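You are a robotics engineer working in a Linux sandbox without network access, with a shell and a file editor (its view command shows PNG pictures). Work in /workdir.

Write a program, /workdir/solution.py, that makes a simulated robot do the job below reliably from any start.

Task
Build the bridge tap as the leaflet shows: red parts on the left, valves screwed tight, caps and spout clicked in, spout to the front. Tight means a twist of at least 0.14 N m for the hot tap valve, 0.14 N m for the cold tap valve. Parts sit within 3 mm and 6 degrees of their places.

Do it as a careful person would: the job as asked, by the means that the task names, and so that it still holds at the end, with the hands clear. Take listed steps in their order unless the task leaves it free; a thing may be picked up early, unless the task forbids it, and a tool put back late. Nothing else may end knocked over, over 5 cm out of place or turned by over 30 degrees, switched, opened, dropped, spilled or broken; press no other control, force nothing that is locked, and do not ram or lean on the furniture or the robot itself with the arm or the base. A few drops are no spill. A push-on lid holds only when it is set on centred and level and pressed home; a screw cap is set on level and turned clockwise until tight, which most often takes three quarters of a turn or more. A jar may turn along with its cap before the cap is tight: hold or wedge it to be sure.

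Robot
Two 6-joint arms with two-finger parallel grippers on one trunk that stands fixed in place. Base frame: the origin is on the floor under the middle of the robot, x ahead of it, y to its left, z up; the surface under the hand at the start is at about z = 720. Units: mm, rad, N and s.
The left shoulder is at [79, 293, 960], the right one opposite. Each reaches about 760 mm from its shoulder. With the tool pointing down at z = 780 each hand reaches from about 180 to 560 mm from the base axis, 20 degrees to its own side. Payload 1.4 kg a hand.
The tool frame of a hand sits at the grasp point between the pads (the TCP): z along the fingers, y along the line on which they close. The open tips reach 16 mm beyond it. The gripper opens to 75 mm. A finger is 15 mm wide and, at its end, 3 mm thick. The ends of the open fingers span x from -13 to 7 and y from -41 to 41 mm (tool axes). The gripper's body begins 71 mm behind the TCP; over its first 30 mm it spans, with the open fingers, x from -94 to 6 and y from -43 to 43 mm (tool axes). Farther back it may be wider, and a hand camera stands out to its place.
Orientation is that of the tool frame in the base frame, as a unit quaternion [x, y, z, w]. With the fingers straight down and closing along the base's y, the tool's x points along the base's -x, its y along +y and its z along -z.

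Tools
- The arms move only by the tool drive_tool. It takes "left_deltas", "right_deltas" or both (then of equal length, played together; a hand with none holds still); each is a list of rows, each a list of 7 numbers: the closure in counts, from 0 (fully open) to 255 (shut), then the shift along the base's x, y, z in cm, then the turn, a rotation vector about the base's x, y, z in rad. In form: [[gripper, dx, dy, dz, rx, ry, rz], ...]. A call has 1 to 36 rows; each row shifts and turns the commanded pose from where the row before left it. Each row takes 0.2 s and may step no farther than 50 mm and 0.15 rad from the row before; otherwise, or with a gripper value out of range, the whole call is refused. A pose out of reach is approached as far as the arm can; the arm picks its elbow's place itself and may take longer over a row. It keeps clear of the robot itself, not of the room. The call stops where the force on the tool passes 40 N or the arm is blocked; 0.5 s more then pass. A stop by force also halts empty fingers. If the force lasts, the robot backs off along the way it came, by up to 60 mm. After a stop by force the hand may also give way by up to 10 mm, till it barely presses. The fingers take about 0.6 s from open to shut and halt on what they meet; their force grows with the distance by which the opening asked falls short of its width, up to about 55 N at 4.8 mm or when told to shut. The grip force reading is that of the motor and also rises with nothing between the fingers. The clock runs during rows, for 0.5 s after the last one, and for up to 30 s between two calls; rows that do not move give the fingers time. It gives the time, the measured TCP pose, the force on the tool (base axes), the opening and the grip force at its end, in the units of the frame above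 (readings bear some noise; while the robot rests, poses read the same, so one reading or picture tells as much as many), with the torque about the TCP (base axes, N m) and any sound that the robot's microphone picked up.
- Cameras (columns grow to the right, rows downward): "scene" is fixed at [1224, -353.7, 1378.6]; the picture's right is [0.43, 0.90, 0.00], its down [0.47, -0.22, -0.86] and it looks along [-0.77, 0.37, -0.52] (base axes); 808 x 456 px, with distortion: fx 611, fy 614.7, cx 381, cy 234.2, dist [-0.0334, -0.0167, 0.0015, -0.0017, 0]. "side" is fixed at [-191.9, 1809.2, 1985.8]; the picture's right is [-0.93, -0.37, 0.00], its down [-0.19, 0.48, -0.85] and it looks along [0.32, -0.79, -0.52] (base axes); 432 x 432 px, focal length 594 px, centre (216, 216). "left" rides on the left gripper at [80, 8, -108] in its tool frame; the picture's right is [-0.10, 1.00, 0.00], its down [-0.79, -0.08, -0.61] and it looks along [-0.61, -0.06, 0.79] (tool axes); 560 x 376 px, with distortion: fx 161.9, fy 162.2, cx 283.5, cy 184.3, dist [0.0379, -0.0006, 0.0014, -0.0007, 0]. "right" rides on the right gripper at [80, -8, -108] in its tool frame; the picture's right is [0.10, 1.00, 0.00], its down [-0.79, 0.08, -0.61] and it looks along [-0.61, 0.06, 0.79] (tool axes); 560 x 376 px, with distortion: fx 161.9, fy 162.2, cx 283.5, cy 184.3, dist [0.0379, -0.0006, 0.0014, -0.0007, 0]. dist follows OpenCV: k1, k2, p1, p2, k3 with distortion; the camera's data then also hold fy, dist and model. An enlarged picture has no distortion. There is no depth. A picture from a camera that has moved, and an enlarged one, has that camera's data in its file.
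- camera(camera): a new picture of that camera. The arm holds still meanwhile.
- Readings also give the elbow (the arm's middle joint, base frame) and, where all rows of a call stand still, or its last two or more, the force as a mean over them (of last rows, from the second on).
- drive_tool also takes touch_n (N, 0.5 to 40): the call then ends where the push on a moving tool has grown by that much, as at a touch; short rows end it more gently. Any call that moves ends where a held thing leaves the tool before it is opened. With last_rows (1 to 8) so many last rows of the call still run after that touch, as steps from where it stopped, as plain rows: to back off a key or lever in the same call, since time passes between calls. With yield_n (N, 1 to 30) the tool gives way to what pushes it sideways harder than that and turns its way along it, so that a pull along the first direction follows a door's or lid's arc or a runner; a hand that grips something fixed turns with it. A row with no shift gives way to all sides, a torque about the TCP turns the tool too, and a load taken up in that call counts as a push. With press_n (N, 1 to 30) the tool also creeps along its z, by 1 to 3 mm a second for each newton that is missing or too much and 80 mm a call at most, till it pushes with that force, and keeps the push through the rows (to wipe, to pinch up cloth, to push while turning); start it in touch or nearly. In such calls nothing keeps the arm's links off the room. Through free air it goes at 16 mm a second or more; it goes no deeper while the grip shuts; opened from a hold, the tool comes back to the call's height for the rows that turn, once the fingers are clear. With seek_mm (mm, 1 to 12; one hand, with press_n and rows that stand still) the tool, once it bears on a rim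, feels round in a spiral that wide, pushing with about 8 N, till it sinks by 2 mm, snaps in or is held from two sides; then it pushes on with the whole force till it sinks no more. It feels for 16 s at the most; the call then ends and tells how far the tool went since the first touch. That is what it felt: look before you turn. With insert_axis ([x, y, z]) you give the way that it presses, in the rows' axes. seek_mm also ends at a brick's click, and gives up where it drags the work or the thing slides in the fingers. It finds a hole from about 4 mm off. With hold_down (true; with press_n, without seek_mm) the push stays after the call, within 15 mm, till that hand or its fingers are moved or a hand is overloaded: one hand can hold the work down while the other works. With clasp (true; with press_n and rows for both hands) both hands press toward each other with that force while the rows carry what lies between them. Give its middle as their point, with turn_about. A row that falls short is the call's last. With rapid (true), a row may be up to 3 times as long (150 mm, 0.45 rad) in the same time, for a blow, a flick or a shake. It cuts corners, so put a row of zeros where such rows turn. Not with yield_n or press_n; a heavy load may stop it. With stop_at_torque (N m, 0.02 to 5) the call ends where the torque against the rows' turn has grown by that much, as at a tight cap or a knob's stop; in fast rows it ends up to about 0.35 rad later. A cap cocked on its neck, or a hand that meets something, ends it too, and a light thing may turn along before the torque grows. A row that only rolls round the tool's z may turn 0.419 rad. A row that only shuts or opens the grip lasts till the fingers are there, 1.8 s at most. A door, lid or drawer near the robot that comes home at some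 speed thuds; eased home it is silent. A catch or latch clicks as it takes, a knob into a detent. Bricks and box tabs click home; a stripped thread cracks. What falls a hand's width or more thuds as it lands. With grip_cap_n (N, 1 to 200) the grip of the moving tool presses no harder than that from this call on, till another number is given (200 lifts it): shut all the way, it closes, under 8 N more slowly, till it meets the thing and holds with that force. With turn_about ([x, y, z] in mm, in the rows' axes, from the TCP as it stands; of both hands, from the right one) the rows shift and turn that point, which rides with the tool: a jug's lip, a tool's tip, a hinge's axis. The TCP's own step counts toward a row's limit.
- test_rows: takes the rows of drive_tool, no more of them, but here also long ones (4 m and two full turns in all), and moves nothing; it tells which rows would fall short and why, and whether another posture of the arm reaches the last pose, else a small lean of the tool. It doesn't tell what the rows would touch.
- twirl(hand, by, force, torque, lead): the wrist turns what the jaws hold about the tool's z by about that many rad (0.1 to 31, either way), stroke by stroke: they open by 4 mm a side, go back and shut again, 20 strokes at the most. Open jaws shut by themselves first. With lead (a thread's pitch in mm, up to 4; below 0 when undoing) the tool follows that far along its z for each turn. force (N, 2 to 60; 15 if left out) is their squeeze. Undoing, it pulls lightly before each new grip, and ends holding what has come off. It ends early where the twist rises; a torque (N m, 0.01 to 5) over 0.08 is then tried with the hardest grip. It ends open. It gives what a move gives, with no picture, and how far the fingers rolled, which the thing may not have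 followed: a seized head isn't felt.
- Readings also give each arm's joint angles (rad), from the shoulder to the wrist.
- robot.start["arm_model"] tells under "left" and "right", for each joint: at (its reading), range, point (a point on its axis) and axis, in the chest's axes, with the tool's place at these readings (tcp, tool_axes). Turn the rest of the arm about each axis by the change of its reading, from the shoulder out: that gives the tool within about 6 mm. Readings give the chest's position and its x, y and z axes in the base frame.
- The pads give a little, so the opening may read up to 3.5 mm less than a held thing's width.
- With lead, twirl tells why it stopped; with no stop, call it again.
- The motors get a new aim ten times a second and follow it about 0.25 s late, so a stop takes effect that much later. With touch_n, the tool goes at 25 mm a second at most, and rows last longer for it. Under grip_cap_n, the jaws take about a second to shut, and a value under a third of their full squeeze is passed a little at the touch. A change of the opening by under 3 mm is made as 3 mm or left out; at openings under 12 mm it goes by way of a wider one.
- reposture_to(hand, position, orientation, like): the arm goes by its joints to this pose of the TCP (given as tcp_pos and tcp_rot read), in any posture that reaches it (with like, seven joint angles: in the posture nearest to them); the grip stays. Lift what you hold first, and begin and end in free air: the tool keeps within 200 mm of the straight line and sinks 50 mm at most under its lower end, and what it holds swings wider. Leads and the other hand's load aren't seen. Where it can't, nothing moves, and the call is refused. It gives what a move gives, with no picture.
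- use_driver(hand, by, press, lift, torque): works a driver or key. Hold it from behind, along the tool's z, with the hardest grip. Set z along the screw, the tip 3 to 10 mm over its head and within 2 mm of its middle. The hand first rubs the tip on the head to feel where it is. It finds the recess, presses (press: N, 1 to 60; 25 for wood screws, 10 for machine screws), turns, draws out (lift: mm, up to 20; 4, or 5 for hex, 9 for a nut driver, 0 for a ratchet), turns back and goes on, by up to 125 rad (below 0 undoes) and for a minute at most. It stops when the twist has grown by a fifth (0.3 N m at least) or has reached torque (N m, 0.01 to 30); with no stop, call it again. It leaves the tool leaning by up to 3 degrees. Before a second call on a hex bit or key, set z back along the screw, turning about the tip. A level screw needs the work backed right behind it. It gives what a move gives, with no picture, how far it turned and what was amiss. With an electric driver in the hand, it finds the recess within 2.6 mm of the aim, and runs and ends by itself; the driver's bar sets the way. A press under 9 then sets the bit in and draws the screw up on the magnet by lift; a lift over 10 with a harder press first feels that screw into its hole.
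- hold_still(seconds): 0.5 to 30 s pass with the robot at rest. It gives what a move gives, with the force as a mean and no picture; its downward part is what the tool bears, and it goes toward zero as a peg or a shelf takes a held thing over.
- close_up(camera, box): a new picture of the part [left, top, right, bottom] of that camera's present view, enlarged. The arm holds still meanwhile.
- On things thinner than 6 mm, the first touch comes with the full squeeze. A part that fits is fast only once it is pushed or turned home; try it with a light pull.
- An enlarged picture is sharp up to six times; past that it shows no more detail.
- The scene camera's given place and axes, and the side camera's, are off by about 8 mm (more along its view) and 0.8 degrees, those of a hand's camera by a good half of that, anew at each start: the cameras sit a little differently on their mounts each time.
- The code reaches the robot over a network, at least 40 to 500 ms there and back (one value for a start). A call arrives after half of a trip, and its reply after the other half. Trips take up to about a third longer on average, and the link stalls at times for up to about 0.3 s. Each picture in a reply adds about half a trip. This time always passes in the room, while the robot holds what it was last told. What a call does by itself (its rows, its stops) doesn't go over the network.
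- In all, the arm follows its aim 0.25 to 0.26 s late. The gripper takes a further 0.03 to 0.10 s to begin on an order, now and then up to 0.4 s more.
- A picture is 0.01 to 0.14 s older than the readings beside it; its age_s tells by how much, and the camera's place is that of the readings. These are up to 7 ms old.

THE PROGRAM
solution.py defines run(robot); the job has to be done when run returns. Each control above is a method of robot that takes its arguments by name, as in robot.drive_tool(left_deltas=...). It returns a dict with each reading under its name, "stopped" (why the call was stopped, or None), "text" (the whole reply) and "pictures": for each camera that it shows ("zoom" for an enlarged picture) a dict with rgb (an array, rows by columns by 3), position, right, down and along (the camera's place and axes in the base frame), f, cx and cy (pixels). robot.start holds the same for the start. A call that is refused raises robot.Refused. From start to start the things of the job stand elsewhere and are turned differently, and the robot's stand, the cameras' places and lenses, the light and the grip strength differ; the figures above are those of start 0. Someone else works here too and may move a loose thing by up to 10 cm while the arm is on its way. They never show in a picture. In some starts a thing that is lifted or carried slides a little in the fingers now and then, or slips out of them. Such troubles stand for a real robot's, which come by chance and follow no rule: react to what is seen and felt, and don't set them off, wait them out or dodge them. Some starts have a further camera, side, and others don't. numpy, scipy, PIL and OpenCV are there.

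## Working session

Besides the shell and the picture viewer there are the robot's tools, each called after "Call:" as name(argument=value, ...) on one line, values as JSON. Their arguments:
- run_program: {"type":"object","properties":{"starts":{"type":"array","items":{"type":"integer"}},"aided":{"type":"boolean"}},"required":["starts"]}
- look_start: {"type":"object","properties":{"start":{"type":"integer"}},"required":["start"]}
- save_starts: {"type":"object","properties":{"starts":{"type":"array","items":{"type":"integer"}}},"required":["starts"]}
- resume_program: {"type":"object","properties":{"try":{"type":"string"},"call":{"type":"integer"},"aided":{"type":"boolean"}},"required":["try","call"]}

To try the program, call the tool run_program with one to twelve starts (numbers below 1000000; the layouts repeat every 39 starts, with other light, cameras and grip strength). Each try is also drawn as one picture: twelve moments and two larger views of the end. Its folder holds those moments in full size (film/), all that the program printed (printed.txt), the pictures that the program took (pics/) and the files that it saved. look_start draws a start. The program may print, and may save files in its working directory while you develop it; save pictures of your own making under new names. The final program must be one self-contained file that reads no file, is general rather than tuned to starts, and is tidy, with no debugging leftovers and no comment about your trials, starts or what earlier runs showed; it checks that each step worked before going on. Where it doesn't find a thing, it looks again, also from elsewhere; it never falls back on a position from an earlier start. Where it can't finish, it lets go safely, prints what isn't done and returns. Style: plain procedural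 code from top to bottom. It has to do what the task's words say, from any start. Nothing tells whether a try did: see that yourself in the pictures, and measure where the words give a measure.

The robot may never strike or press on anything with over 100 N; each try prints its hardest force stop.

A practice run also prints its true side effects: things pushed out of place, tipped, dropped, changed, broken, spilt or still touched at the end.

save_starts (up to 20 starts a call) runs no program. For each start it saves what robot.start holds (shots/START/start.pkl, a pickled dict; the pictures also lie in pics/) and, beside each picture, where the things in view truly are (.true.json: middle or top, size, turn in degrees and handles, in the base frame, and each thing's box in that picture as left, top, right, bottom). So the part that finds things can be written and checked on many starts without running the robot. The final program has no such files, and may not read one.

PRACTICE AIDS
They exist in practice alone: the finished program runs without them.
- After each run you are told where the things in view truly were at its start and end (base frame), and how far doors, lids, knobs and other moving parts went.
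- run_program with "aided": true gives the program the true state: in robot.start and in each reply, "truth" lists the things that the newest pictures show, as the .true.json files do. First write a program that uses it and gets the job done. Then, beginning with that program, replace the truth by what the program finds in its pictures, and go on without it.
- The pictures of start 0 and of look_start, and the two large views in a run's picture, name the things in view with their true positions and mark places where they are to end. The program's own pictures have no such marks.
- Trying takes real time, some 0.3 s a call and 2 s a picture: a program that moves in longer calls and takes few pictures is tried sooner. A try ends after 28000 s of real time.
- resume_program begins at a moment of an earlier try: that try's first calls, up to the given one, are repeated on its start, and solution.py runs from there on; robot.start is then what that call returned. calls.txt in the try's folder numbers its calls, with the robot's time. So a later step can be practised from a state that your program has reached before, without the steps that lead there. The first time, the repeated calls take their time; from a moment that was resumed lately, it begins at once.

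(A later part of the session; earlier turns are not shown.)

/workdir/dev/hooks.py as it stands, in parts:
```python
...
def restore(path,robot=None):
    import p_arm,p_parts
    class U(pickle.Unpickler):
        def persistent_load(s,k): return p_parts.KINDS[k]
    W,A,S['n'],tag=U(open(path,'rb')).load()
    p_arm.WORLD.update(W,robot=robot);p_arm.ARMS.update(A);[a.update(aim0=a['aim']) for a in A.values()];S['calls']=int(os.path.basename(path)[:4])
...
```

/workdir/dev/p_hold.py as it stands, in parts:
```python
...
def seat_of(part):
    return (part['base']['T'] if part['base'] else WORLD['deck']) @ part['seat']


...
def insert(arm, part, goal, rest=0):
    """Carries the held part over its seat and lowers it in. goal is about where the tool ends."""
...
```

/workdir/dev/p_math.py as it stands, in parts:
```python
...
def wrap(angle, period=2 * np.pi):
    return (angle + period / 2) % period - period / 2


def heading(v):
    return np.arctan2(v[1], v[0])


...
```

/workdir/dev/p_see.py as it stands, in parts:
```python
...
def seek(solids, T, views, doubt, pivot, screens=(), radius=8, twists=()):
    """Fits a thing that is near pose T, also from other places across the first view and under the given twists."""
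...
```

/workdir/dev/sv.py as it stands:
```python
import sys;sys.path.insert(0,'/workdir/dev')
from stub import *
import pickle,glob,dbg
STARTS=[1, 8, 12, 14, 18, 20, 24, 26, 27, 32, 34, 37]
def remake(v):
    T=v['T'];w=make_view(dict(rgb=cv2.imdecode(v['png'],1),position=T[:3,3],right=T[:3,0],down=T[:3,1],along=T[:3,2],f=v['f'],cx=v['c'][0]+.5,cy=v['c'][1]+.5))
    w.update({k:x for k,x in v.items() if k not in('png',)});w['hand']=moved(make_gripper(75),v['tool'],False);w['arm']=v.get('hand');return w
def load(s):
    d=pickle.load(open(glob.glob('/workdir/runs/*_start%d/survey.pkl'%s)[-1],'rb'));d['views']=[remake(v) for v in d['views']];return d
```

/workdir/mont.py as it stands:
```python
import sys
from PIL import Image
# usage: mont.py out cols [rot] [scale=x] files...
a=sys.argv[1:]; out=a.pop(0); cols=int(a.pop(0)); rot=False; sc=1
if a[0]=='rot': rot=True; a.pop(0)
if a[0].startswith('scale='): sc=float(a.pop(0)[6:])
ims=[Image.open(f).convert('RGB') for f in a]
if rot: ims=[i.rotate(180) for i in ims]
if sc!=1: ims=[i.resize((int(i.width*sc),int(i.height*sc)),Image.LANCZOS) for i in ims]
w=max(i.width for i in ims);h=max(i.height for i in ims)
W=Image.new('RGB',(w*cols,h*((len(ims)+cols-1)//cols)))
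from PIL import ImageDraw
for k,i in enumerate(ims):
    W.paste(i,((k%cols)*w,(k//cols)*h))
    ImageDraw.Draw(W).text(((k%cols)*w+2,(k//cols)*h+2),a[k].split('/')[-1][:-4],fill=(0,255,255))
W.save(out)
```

View /tmp/o.png

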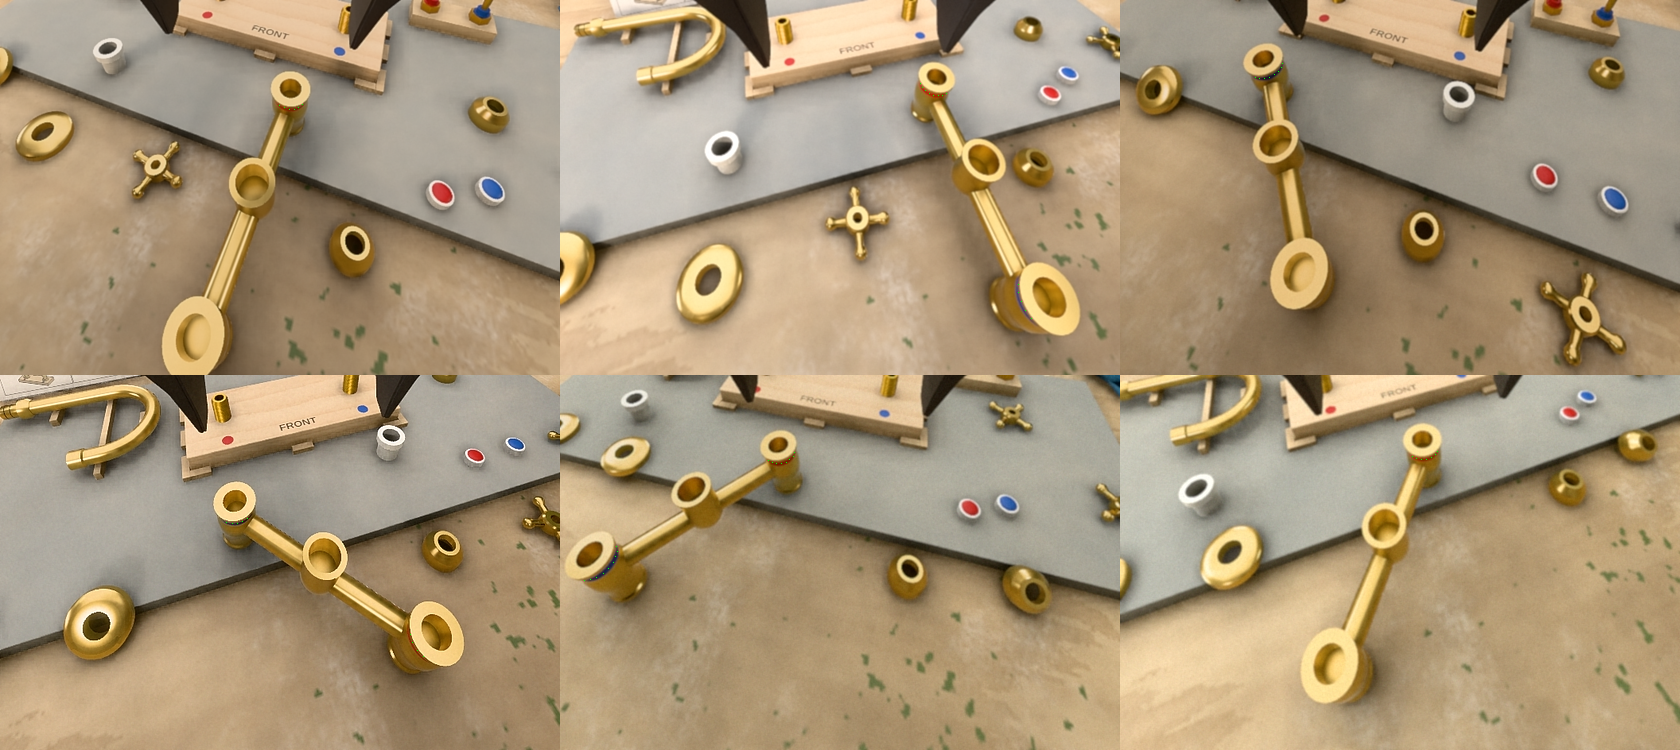

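```bash
cd /workdir/runs/028_start15; ls; grep -n "MARK" log.txt; awk '/MARK hot handle/,/MARK bush/' log.txt | grep -v "steer\|travel" | cut -c1-170 | head -120
```

```text
calls.txt
film
film.png
log.txt
m
pics
printed.txt
solution.py
trace.pkl
v
46:[457 927] MARK hot shroud cpu 4
53:[469 949] MARK picked hot shroud cpu 4
67:[486 975] MARK lined hot shroud cpu 5
74:[489 978] MARK in hot shroud cpu 5
76:[493 983] MARK cold shroud cpu 5
84:[504 1010] MARK picked cold shroud cpu 5
95:[524 1039] MARK lined cold shroud cpu 6
102:[527 1042] MARK in cold shroud cpu 6
104:[531 1047] MARK hot handle cpu 6
112:[543 1078] MARK picked hot handle cpu 6
132:[580 1128] MARK lined hot handle cpu 9
144:[588 1162] MARK in hot handle cpu 9
149:[594 1171] MARK cold handle cpu 10
157:[605 1196] MARK picked cold handle cpu 10
177:[644 1249] MARK lined cold handle cpu 12
185:[648 1255] MARK in cold handle cpu 13
190:[654 1264] MARK hot cap cpu 13
197:[669 1293] MARK picked hot cap cpu 14
216:[700 1336] MARK lined hot cap cpu 15
229:[709 1378] MARK in hot cap cpu 16
232:[713 1382] MARK cold cap cpu 16
239:[723 1404] MARK picked cold cap cpu 16
252:[744 1434] MARK lined cold cap cpu 17
259:[747 1437] MARK in cold cap cpu 18
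285:[767 1468] MARK bush cpu 19
292:[773 1480] MARK picked bush cpu 20
303:[792 1508] MARK lined bush cpu 21
314:[799 1530] MARK in bush cpu 21
331:[813 1553] MARK spout cpu 22
339:[822 1579] MARK picked spout cpu 23
350:[841 1609] MARK lined spout cpu 24
363:[850 1647] MARK in spout cpu 24
365:[854 1652] MARK end cpu 25
[531 1047] MARK hot handle cpu 6
[531 1047] plan hot handle 5.64 left 11 5.63 5.66
[535 1064] #96 hot handle 0.52 [-1.43 -0.82  2.19]
[542 1075] gripped hot handle 21.80 22.60
[543 1078] MARK picked hot handle cpu 6
[545 1084] #97 seat 0.42 [-3.6 -0.  -0.3] held 0.48 [10.5  0.2 23.7]
[545 1084] line up 0 off [3.34 2.14 0.  ] 23.27 tilt [ 0.07  1.22 -0.49]
[557 1100] #98 seat 0.39 [3.  0.5 0.5] held 0.47 [10.2  0.1 24.2]
[557 1100] line up 1 off [-4.37 -0.36  0.  ] 3.32 tilt [ 0.91 -0.45 -0.12]
[566 1112] #99 seat 0.42 [-0.2 -0.9 -0.1] held 0.46 [10.1  0.  24.4]
[566 1112] line up 2 off [-0.41  0.66  0.  ] 5.05 tilt [0.32 0.48 0.12]
[569 1115] #100 seat 0.42 [-0.3 -0.8 -0.2] held 0.46 [10.1 -0.  24.4]
[569 1115] line up 3 off [0.35 0.97 0.  ] 5.21 tilt [ 0.4   0.49 -0.19]
[575 1123] #101 seat 0.41 [-0.1  0.3 -0.2] held 0.45 [10.  -0.  24.4]
[575 1123] line up 4 off [ 0.22 -0.64  0.  ] 5.93 tilt [0.83 0.43 0.06]
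[580 1128] #102 seat 0.41 [ 0.2 -0.2  0.2] held 0.46 [10.  -0.  24.4]
[580 1128] line up 5 off [-0.14 -0.12  0.  ] 5.92 tilt [0.74 0.39 0.14]
[580 1128] MARK lined hot handle cpu 9
[581 1130] sink 19 2 0 [-0.74  0.59 21.56]
[582 1138] sink 19 5 1.20 [-0.3   1.73 20.78]
[583 1145] sink 19 7 2.20 [-0.46  1.96 20.21]
[584 1152] sink 19 9 3.50 [-1.12  2.49  4.74]
[584 1152] entered True
[585 1154] sink 0 4 0 [-1.57  1.98  2.86]
[586 1155] sink 0 8 0 [-1.49  1.99  2.03]
[587 1162] sink 0 8 1.50 [-1.2   1.7  -0.73]
[587 1162] lowered -0.73
[588 1162] #103 seat 0.45 [ 1.4  0.6 -0.7] held 0.40 [10.8  0.1 23.3]
[588 1162] seen height 0.38
[588 1162] MARK in hot handle cpu 9
[589 1166] press 6 [ 1.36 -4.64  6.47 -4.68 -3.97 -1.98] command [-0.41  0.97 -0.62 -0.68 -0.21 -0.35] stops so far: 2, the hardest at 40 N
[590 1166] #104 seat 0.44 [-0.   0.2  1. ] held 0.39 [10.8  0.1 23.4]
[590 1166] seen height 0.27
[594 1171] #105 hot handle 0.47 [-2.06  1.61  1.5 ]
[594 1171] MARK cold handle cpu 10
[594 1171] plan cold handle 5.67 right 10 5.68 5.67
[597 1182] #106 cold handle 0.59 [-1.86 -0.44 -0.06]
[604 1193] gripped cold handle 21.80 22.60
[605 1196] MARK picked cold handle cpu 10
[607 1203] #107 seat 0.45 [0.7 0.5 0.2] held 0.51 [ 7.6 -0.3 25.7]
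[607 1203] line up 0 off [ 0.05 -0.19  0.  ] 15.02 tilt [0.88 0.88 0.56]
[610 1206] #108 seat 0.52 [-0.2  1.5 -0.4] held 0.50 [ 7.9 -0.3 25.3]
[610 1206] line up 1 off [-0.38 -1.83  0.  ] 3.70 tilt [ 1.35 -0.2   0.92]
[619 1218] #109 seat 0.50 [ 0.  -0.4 -0.1] held 0.52 [ 7.9 -0.3 25.4]
[619 1218] line up 2 off [-0.55  0.75  0.  ] 5.05 tilt [ 0.34 -0.32 -0.09]
[628 1229] #110 seat 0.50 [-0.1 -0.2 -0.1] held 0.52 [ 7.9 -0.3 25.4]
[628 1229] line up 3 off [-1.3  -0.43  0.  ] 4.80 tilt [ 0.65 -0.46  0.03]
[637 1240] #111 seat 0.49 [ 0.4 -0.7  0.1] held 0.52 [ 7.9 -0.3 25.5]
[637 1240] line up 4 off [-1.17  0.59  0.  ] 6.44 tilt [ 0.4  -0.29 -0.23]
[644 1249] #112 seat 0.50 [0.3 0.2 0.6] held 0.51 [ 7.8 -0.3 25.6]
[644 1249] line up 5 off [-0.38 -0.38  0.  ] 3.00 tilt [ 0.76 -0.71  0.12]
[644 1249] MARK lined cold handle cpu 12
[645 1251] sink 19 2 0 [-0.82 -1.04 18.73]
[645 1251] entered True
[646 1254] lower [-1.02 -0.78  0.62] [ 1.3  0.5 -1.1]
[647 1255] sink 0 4 0 [-1.64 -0.4  -2.34]
[647 1255] lowered -2.34
[648 1255] #113 seat 0.49 [-0.5  0.5 -1.7] held 0.40 [ 8.2 -0.3 25. ]
[648 1255] seen height -0.43
[648 1255] MARK in cold handle cpu 13
[649 1259] press 6 [-1.32 -1.96 -1.46  1.01  0.27  1.85] command [ 0.3   0.76 -0.3  -0.81  0.22  0.43] stops so far: 2, the hardest at 40 N
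[650 1259] #114 seat 0.45 [ 0.3 -0.7  1.6] held 0.41 [ 8.1 -0.4 25.1]
[650 1259] seen height -0.66
[654 1264] #115 cold handle 0.53 [-0.95  0.69 -0.26]
[654 1264] MARK hot cap cpu 13
[654 1264] plan hot cap 5.93 right 12 5.95 5.92
[657 1274] #116 hot cap 0.71 [ 2.68  0.63 -0.32]
[668 1290] gripped hot cap 20.40 22
[669 1293] MARK picked hot cap cpu 14
[672 1303] #117 seat 0.36 [ 2.5 -3.6  0.1] held 0.51 [ 9.7  0.  20.8]
[672 1303] line up 0 off [-3.25  3.79  0.  ] 7.81 tilt [ 0.28 -0.41  0.  ]
[676 1308] #118 seat 0.37 [-0.3  0.7  0.2] held 0.54 [ 9.   0.5 21.8]
[676 1308] line up 1 off [0.98 0.64 0.  ] 2.60 tilt [-0.49 -0.39  0.  ]
[685 1319] #119 seat 0.37 [-0.2 -0.3 -0.2] held 0.54 [ 8.7  0.5 22. ]
[685 1319] line up 2 off [0.41 0.78 0.  ] 5.37 tilt [-1.42  0.67 -0.01]
[690 1325] #120 seat 0.38 [ 0.7 -0.6  0.2] held 0.56 [ 8.5  0.6 22.3]
[690 1325] line up 3 off [-0.17  0.93  0.  ] 2.59 tilt [-0.64  0.   -0.  ]
[698 1334] #121 seat 0.37 [-0.1  0.6  0.2] held 0.54 [ 8.5  0.6 22.3]
[698 1334] line up 4 off [ 0.36 -0.67  0.  ] 4.30 tilt [-0.11  0.53 -0.01]
[700 1336] #122 seat 0.37 [-0.3  0.1 -0.1] held 0.56 [ 8.5  0.6 22.5]
[700 1336] line up 5 off [ 0.2  -0.21  0.  ] 4.21 tilt [-0.42  0.2  -0.  ]
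[700 1336] MARK lined hot cap cpu 15
[701 1338] sink 3 2 0 [-0.18  0.19  7.13]
[702 1345] sink 3 5 1.20 [2.02 0.99 6.86]
[703 1352] sink 3 7 2.20 [5.7  2.31 6.75]
[704 1360] sink 3 9 3.50 [10.44  4.73  6.99]
[704 1360] entered False
[705 1362] sink 0 4 0 [10.5   4.99  6.8 ]
[706 1363] sink 0 8 0 [10.38  5.02  6.5 ]
[707 1370] sink 0 8 1.50 [13.76  7.26  6.4 ]
[708 1378] sink 0 12 2.50 [17.56 10.39 -1.61]
[708 1378] lowered -1.61
[709 1378] #123 seat 0.33 [ 0.5  0.1 -2.5] held 0.54 [ 8.5  0.5 22. ]
[709 1378] seen height 1.43
[709 1378] MARK in hot cap cpu 16
[711 1380] REPLY ['heard: thud']  []
[713 1382] #124 hot cap 0.21 [-0.62 -3.32  2.07]
[713 1382] MARK cold cap cpu 16
[713 1382] plan cold cap 5.95 right 10 5.97 5.95
[715 1391] #125 cold cap 0.86 [ 1.78  0.24 -0.14]
[722 1401] gripped cold cap 20.90 22
[723 1404] MARK picked cold cap cpu 16
[725 1411] #126 seat 0.43 [-0.9 -2.2  0.6] held 0.56 [ 7.6 -0.2 19.9]
[725 1411] line up 0 off [-2.87  1.    0.  ] 9.78 tilt [ 1.02  0.81 -0.01]
[730 1417] #127 seat 0.43 [-0.2  0.7 -0.5] held 0.58 [ 7.7 -0.2 19.8]
[730 1417] line up 1 off [-0.18 -0.79  0.  ] 6.91 tilt [-0.24  0.79  0.  ]
[735 1423] #128 seat 0.47 [ 0.3 -0.2  0.2] held 0.59 [ 7.9 -0.2 19.4]
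[735 1423] line up 2 off [-0.64 -0.21  0.  ] 3.99 tilt [-0.06  0.64  0.  ]
[744 1434] #129 seat 0.45 [ 0.4 -0.4  0.1] held 0.60 [ 7.8 -0.2 19.5]
[744 1434] line up 3 off [-0.12 -0.24  0.  ] 4.91 tilt [-0.11  0.33  0.  ]
[744 1434] MARK lined cold cap cpu 17
[745 1436] sink 3 2 0 [-0.58 -0.04  0.74]
[745 1436] entered True
[746 1437] sink 0 4 0 [-0.37  0.25  0.53]
[746 1437] lowered 0.53
[747 1437] #130 seat 0.46 [-0.5 -0.2 -2. ] held 0.61 [ 8.  -0.3 19.1]
[747 1437] seen height 2.72
[747 1437] MARK in cold cap cpu 18
[748 1441] press 6 [ 0.25 -3.07  0.42 -2.05  0.08 -0.02] command [ 0.34  0.75 -0.34 -0.8  -0.03 -0.07] stops so far: 2, the hardest at 40 N
[749 1441] #131 seat 0.47 [0.3 0.2 1.6] held 0.61 [ 8.  -0.3 19.1]
```

```bash
cd /workdir/runs/028_start15; cat printed.txt | tail -20; python3 /workdir/mont.py /tmp/o.jpg 3 v/102.jpg v/105.jpg v/114.jpg v/115.jpg v/122.jpg v/131.jpg v/133.jpg v/141.jpg v/145.jpg; ls v | tail -5; awk '/MARK in cold cap/,/MARK end/' log.txt | grep -v "steer\|travel" | cut -c1-170 | head -80
```

```text
153.pkl
154.jpg
154.pkl
155.jpg
155.pkl
[747 1437] MARK in cold cap cpu 18
[748 1441] press 6 [ 0.25 -3.07  0.42 -2.05  0.08 -0.02] command [ 0.34  0.75 -0.34 -0.8  -0.03 -0.07] stops so far: 2, the hardest at 40 N
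[749 1441] #131 seat 0.47 [0.3 0.2 1.6] held 0.61 [ 8.  -0.3 19.1]
[749 1441] seen height 2.70
[750 1444] press 10 [ 0.03 -0.64  1.33 -0.35  0.01  0.99] command [ 0.34  0.78 -0.32 -0.76 -0.03 -0.07] stops so far: 2, the hardest at 40 N
[751 1444] #132 seat 0.46 [-0.2 -0.1 -0.2] held 0.61 [ 8.  -0.2 19.2]
[751 1444] seen height 2.70
[752 1448] REPLY ['heard: snap']  []
[752 1448] press 15 [ 1.01  1.25  2.94 -2.67 -0.32  0.1 ] command [ 0.34  0.81 -0.3  -0.71 -0.03 -0.06] stops so far: 2, the hardest at 40 N
[753 1448] #133 seat 0.47 [-0.   0.3  0.1] held 0.63 [ 7.8 -0.2 19.4]
[753 1448] seen height 1.10
[754 1452] press 20 [ 0.48  0.17 -0.18 -0.27  0.15 -0.04] command [ 0.34  0.84 -0.28 -0.67 -0.03 -0.06] stops so far: 2, the hardest at 40 N
[755 1452] #134 seat 0.47 [0.1 0.4 0. ] held 0.65 [ 7.6 -0.2 19.6]
[755 1452] seen height 0.98
[756 1456] press 26 [ 0.26  0.64 -1.3   2.39  0.08 -1.02] command [ 0.34  0.88 -0.25 -0.62 -0.03 -0.06] stops so far: 2, the hardest at 40 N
[757 1456] #135 seat 0.47 [-0.2  0.1  0. ] held 0.64 [ 7.4 -0.2 19.7]
[757 1456] seen height 0.90
[758 1458] REPLY ['stopped in row 8 (right hand): the arm was blocked; the commanded pose is now the measured one'] [[0.3, -0.1, 0.0], [-0.02, 0.04, 0.02], [-1.7, -1.6, 4
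[759 1459] press 33 [ 1.75  1.13 -0.05 -0.62 -0.07  0.01] command [ 0.35  0.92 -0.22 -0.55 -0.03 -0.06] stops so far: 3, the hardest at 40 N
[760 1459] #136 seat 0.47 [-0.1  1.  -0.5] held 0.62 [ 7.3 -0.2 19.8]
[760 1459] seen height 0.86
[761 1462] REPLY ['stopped in row 10 (right hand): the arm was blocked; the commanded pose is now the measured one'] [[-0.5, 0.0, 0.1], [-0.03, -0.03, -0.02], [-1.6, -0.3
[762 1462] press 40 [ 1.3  -1.91  3.06 -2.98 -2.22  0.06] command [ 0.35  0.97 -0.19 -0.48 -0.03 -0.06] stops so far: 4, the hardest at 40 N
[763 1462] #137 seat 0.48 [0.1 0.3 0.2] held 0.65 [ 7.4 -0.2 19.7]
[763 1462] seen height 0.94
[767 1468] #138 cold cap 0.83 [-0.81 -0.2   0.32]
[767 1468] MARK bush cpu 19
[767 1468] plan bush 5.90 right 10 5.90 5.91
[769 1472] #139 bush 0.75 [1.74 4.07 1.5 ]
[772 1478] gripped bush 30.70 32.00
[773 1480] MARK picked bush cpu 20
[775 1486] #140 seat 0.43 [-0.2  0.5  0.1] held 0.55 [18.6  0.1 41.1]
[775 1486] line up 0 off [ 0.66 -1.76  0.  ] 17.26 tilt [ 0.15  0.03 -0.  ]
[786 1501] #141 seat 0.50 [-0.4  0.2 -0.5] held 0.57 [19.   0.  40.6]
[786 1501] line up 1 off [ 0.65 -0.09  0.  ] 7.20 tilt [ 0.09  0.35 -0.  ]
[792 1508] #142 seat 0.50 [ 0.6 -0.6  0.1] held 0.58 [19.   0.  40.5]
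[792 1508] line up 2 off [-0.27  0.37  0.  ] 7.21 tilt [ 0.02  0.18 -0.  ]
[792 1508] MARK lined bush cpu 21
[793 1509] sink 21 2 0 [-0.94 -0.26 21.02]
[793 1509] entered True
[794 1512] lower [-0.47  0.4  20.95] [-1.3 -1.2  4.1]
[795 1513] sink 0 4 0 [-0.47  0.34 18.56]
[796 1515] sink 0 8 0 [-0.38  0.64 17.27]
[797 1522] sink 0 8 1.50 [ 0.65  0.78 17.16]
[798 1530] sink 0 12 2.50 [ 0.7   1.04 16.61]
[798 1530] lowered 16.61
[799 1530] #143 seat 0.54 [ 0.2  0.3 -3.9] held 0.61 [18.8  0.1 41. ]
[799 1530] seen height 20.25
[799 1530] MARK in bush cpu 21
[800 1533] press 6 [-0.91 -5.36 -3.1   5.07  0.73  0.07] command [ 0.51  0.88 -0.47 -0.84 -0.04 -0.03] stops so far: 4, the hardest at 40 N
[801 1533] #144 seat 0.55 [ 0.3 -0.2  3.5] held 0.57 [18.8  0.1 41. ]
[801 1533] seen height 20.21
[802 1536] press 10 [ 0.44 -0.66  7.35 -7.29  0.14 -0.04] command [ 0.51  0.91 -0.45 -0.79 -0.04 -0.03] stops so far: 4, the hardest at 40 N
[803 1536] #145 seat 0.56 [0.  0.3 0.3] held 0.59 [18.8  0.1 40.9]
[803 1536] seen height 18.45
[804 1540] press 15 [-1.38 -2.68  6.37 -4.83  0.16 -0.04] command [ 0.51  0.94 -0.42 -0.74 -0.04 -0.03] stops so far: 4, the hardest at 40 N
[805 1540] #146 seat 0.56 [ 0.  -0.8 -0.2] held 0.59 [18.8  0.1 41. ]
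[805 1540] seen height 18.30
[806 1544] press 20 [ -0.02   2.14  13.47 -10.03  -1.     0.01] command [ 0.51  0.97 -0.4  -0.69 -0.03 -0.03] stops so far: 4, the hardest at 40 N
[807 1544] #147 seat 0.56 [-0.1 -0.3  0.6] held 0.64 [18.9  0.  40.8]
[807 1544] seen height 12.99
[808 1548] press 26 [-0.88 25.14  1.42 -9.71 -0.28  0.08] command [ 0.51  1.01 -0.36 -0.64 -0.03 -0.03] stops so far: 4, the hardest at 40 N
[809 1548] #148 seat 0.51 [-0.1 -0.3  0.5] held 0.73 [18.6  0.2 40.5]
[809 1548] seen height -0.18
[813 1553] #149 bush 0.90 [ 0.3   0.12 -0.15]
[813 1553] MARK spout cpu 22
[813 1553] plan spout 1.06 left 164 2.21 0.67
[816 1568] #150 spout 0.63 [-0.48 -0.96 -5.41]
[821 1576] gripped spout 19.20 19.40
[822 1579] MARK picked spout cpu 23
[825 1589] #151 seat 0.33 [ 1.8  1.6 -3.6] held 0.52 [106.6  -0.7   8.4]
[825 1589] line up 0 off [-6.35  0.32  0.  ] 20.10 tilt [ 0.55 -0.2   0.36]
[832 1598] #152 seat 0.38 [-0.7 -0.4  0. ] held 0.53 [106.5  -0.6   8. ]
[832 1598] line up 1 off [0.53 1.05 0.  ] 8.92 tilt [ 0.73  0.82 -0.32]
[841 1609] #153 seat 0.40 [-0.5 -0.4  0. ] held 0.51 [106.5  -0.4   8.1]
[841 1609] line up 2 off [ 0.36 -0.16  0.  ] 7.68 tilt [ 0.59  0.91 -0.96]
[841 1609] MARK lined spout cpu 24
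[842 1611] sink 18.50 2 0 [ 0.59 -0.15 22.68]
[843 1618] sink 18.50 5 1.20 [ 2.77 -1.76 22.52]
[844 1626] sink 18.50 7 2.20 [ 5.54 -3.61 22.37]
```

View /tmp/o.jpg

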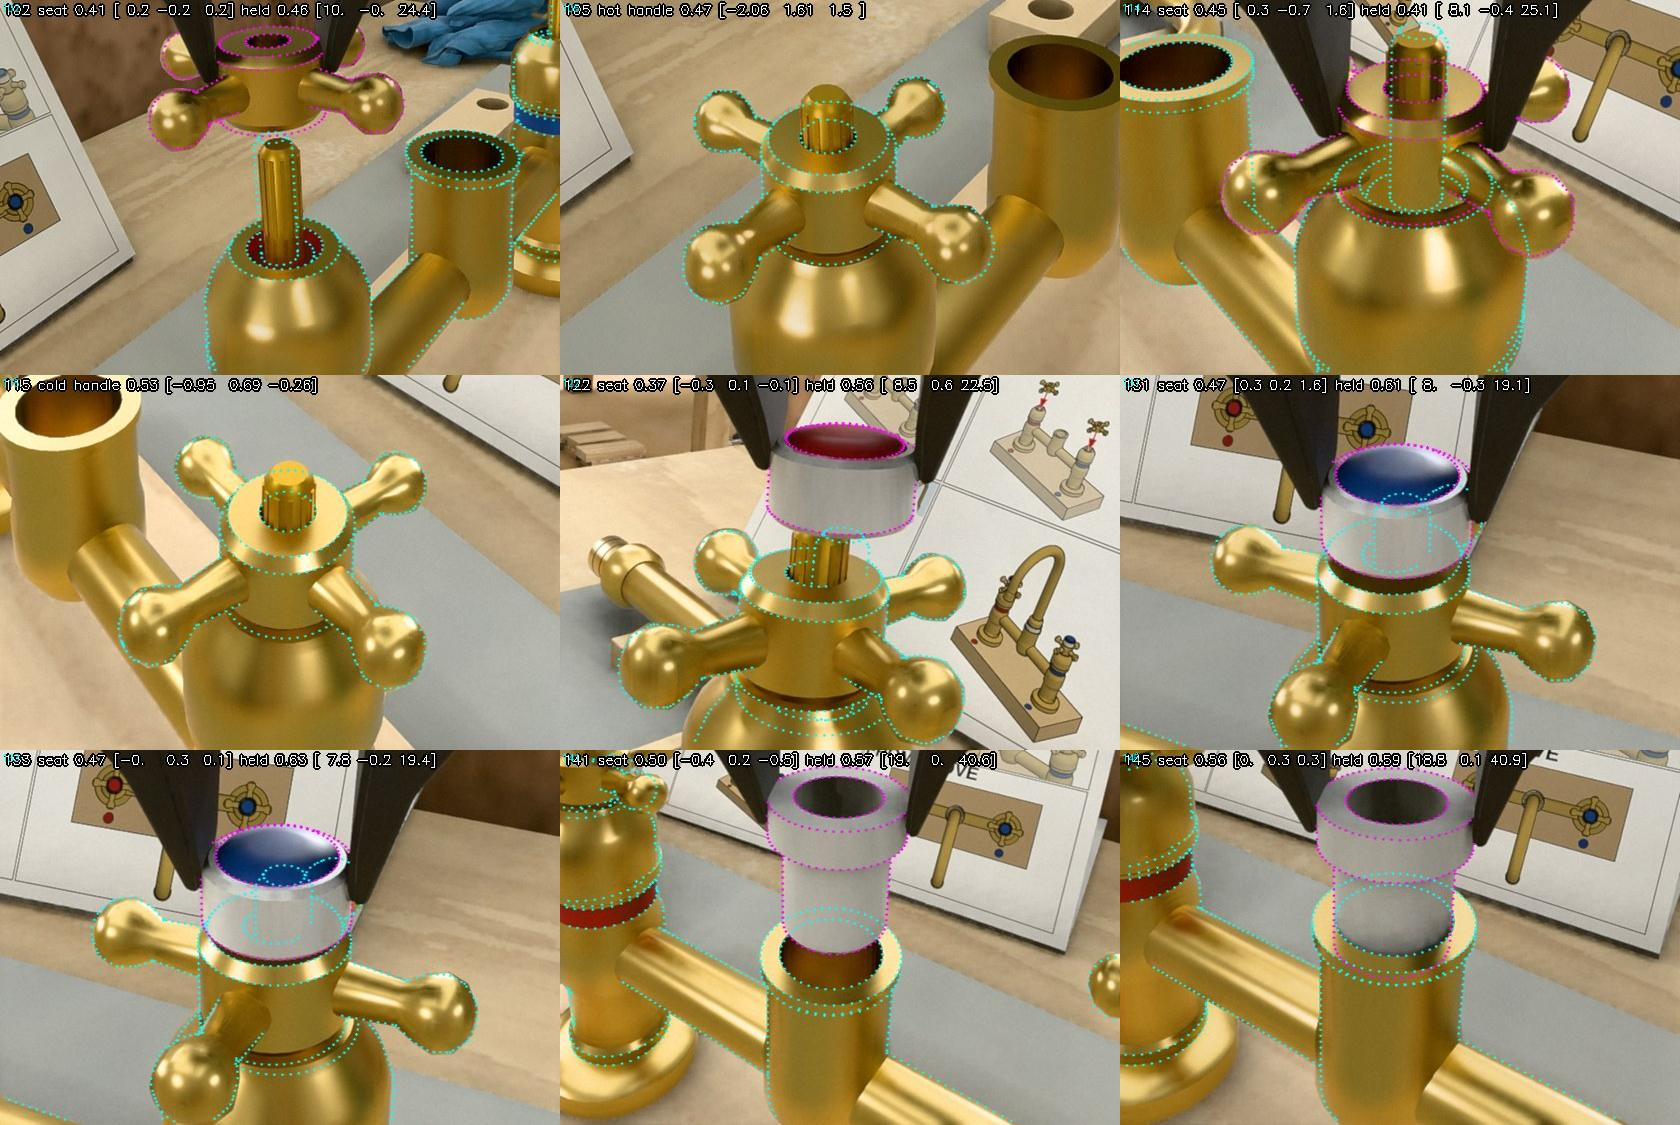

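```bash
cd /workdir/dev; cat > /tmp/a.py <<'E'
import sys;sys.path.insert(0,'/workdir/dev')
from sv import *
hooks.restore('/workdir/runs/028_start15/m/0854.pkl')
P={p['name']:p for p in WORLD['parts']}
print('deck yaw',np.degrees(heading(WORLD['deck'][:3,0])),'body',np.degrees(heading(P['body']['T'][:3,0])))
def get(n):
    v,Ts,l=pickle.load(open('/workdir/runs/028_start15/v/%03d.pkl'%n,'rb'));return remake(v),Ts,l
H=KINDS['handle']
for n,name in((102,'hot'),(103,'hot'),(105,'hot'),(117,'hot'),(122,'hot'),(124,'hot'),(112,'cold'),(113,'cold'),(114,'cold'),(115,'cold'),(126,'cold'),(129,'cold'),(131,'cold'),(133,'cold'),(137,'cold'),(138,'cold')):
    v,Ts,l=get(n)
    T0=Ts[-1] if n in(102,103,112,113,114) else seat_of(P[name+' handle'])
    T,sh=seek(H['solids'],T0,[v],[3,3,3,.01,.01,.2],H['middle'],[],8,[Z*.15,-Z*.15])
    print(n,name,l[:12],'%.2f'%sh,np.degrees(wrap(heading(T[:3,0]),np.pi/2)).round(1))
for k in('hot valve','cold valve'): print(k,np.degrees(heading(P[k]['T'][:3,0]))%60)
E
python3 /tmp/a.py; cat /workdir/runs/028_start15/solution.py | tail -40
```

```text
deck yaw -2.4010004169114993 body -2.891698649716977
102 hot seat 0.41 [  0.39 -3.9
103 hot seat 0.45 [  0.32 -3.7
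105 hot hot handle 0 0.45 -3.7
117 hot seat 0.36 [  0.45 -4.1
122 hot seat 0.37 [- 0.45 -3.9
124 hot hot cap 0.21 0.46 -3.6
112 cold seat 0.50 [0 0.42 -2.7
113 cold seat 0.49 [- 0.31 -2.5
114 cold seat 0.45 [  0.33 -2.7
115 cold cold handle  0.50 -2.1
126 cold seat 0.43 [- 0.46 -2.5
129 cold seat 0.45 [  0.46 -2.5
131 cold seat 0.47 [0 0.38 -2.4
133 cold seat 0.47 [- 0.38 -2.3
137 cold seat 0.48 [0 0.40 -2.2
138 cold cold cap 0.8 0.35 -2.9
hot valve 14.70684106698959
cold valve 53.09918203182316
import sys; sys.path.insert(0,'/workdir/dev')
from stub import *
def run(robot):
    robot=hooks.Proxy(robot)
    hooks.restore('/workdir/runs/024_start15/m/0347.pkl',robot)
    P=WORLD['parts']
    P[4]['seated']=True
    P[11]['T']=shifted(P[11]['T'],[-41,-51,0])
    glide(ARMS['right'],shifted(tool(ARMS['right']),50*Z),8)
    P[3]['T']=shifted(P[3]['T'],(seat_of(P[3])[2,3]+6-P[3]['T'][2,3])*Z)
    log('screwed',screw(P[3]))
    for part in P[5:]:
        mark(part['name'])
        solids=surroundings(part)
        s1,p1=rate_holds(part,part['T'],RISE,solids);s2,p2=rate_holds(part,seat_of(part),part['kind']['clear']+18,solids,s1)
        score,hand,k=best_hold(s1,s2);log('plan',part['name'],score,hand,k,s1[hand][k],s2[hand][k])
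        if score<-99: continue
        arm=take_turn(hand)
        if not pick(arm,part,p1[hand][k],part['kind']['widths'][k]): break
        mark('picked '+part['name'])
        kind=part['kind']
        travel(arm, shifted(p2[hand][k], (kind['clear'] + 18) * Z))
        seat=line_up(arm,part,seat_of(part))
        mark('lined '+part['name'])
        ok=enter(arm,part,seat);log('entered',ok)
        h=lower(arm,part,seat);log('lowered',h)
        seat=sight_seat(arm,part,seat,3);log('seen height',height_over(arm,seat))
        mark('in '+part['name'])
        if ok and part['name'].split()[-1] in('cap','bush','spout','handle'):
            WORLD['clicked']=False
            for F in (6,10,15,20,26,33,40):
                c=press(arm,apply(arm['held'],np.zeros(3)),F)
                seat=sight_seat(arm,part,seat,3);h=height_over(arm,seat);log('seen height',h)
                if c or h<.5 and part['name'].split()[-1] in('bush','handle'): break
        let_go(arm,back_off(tool(arm),part['name']));part['seated']=True;part['T']=seat_of(part)
        sight_part(arm,part,4)
    mark('end')
```

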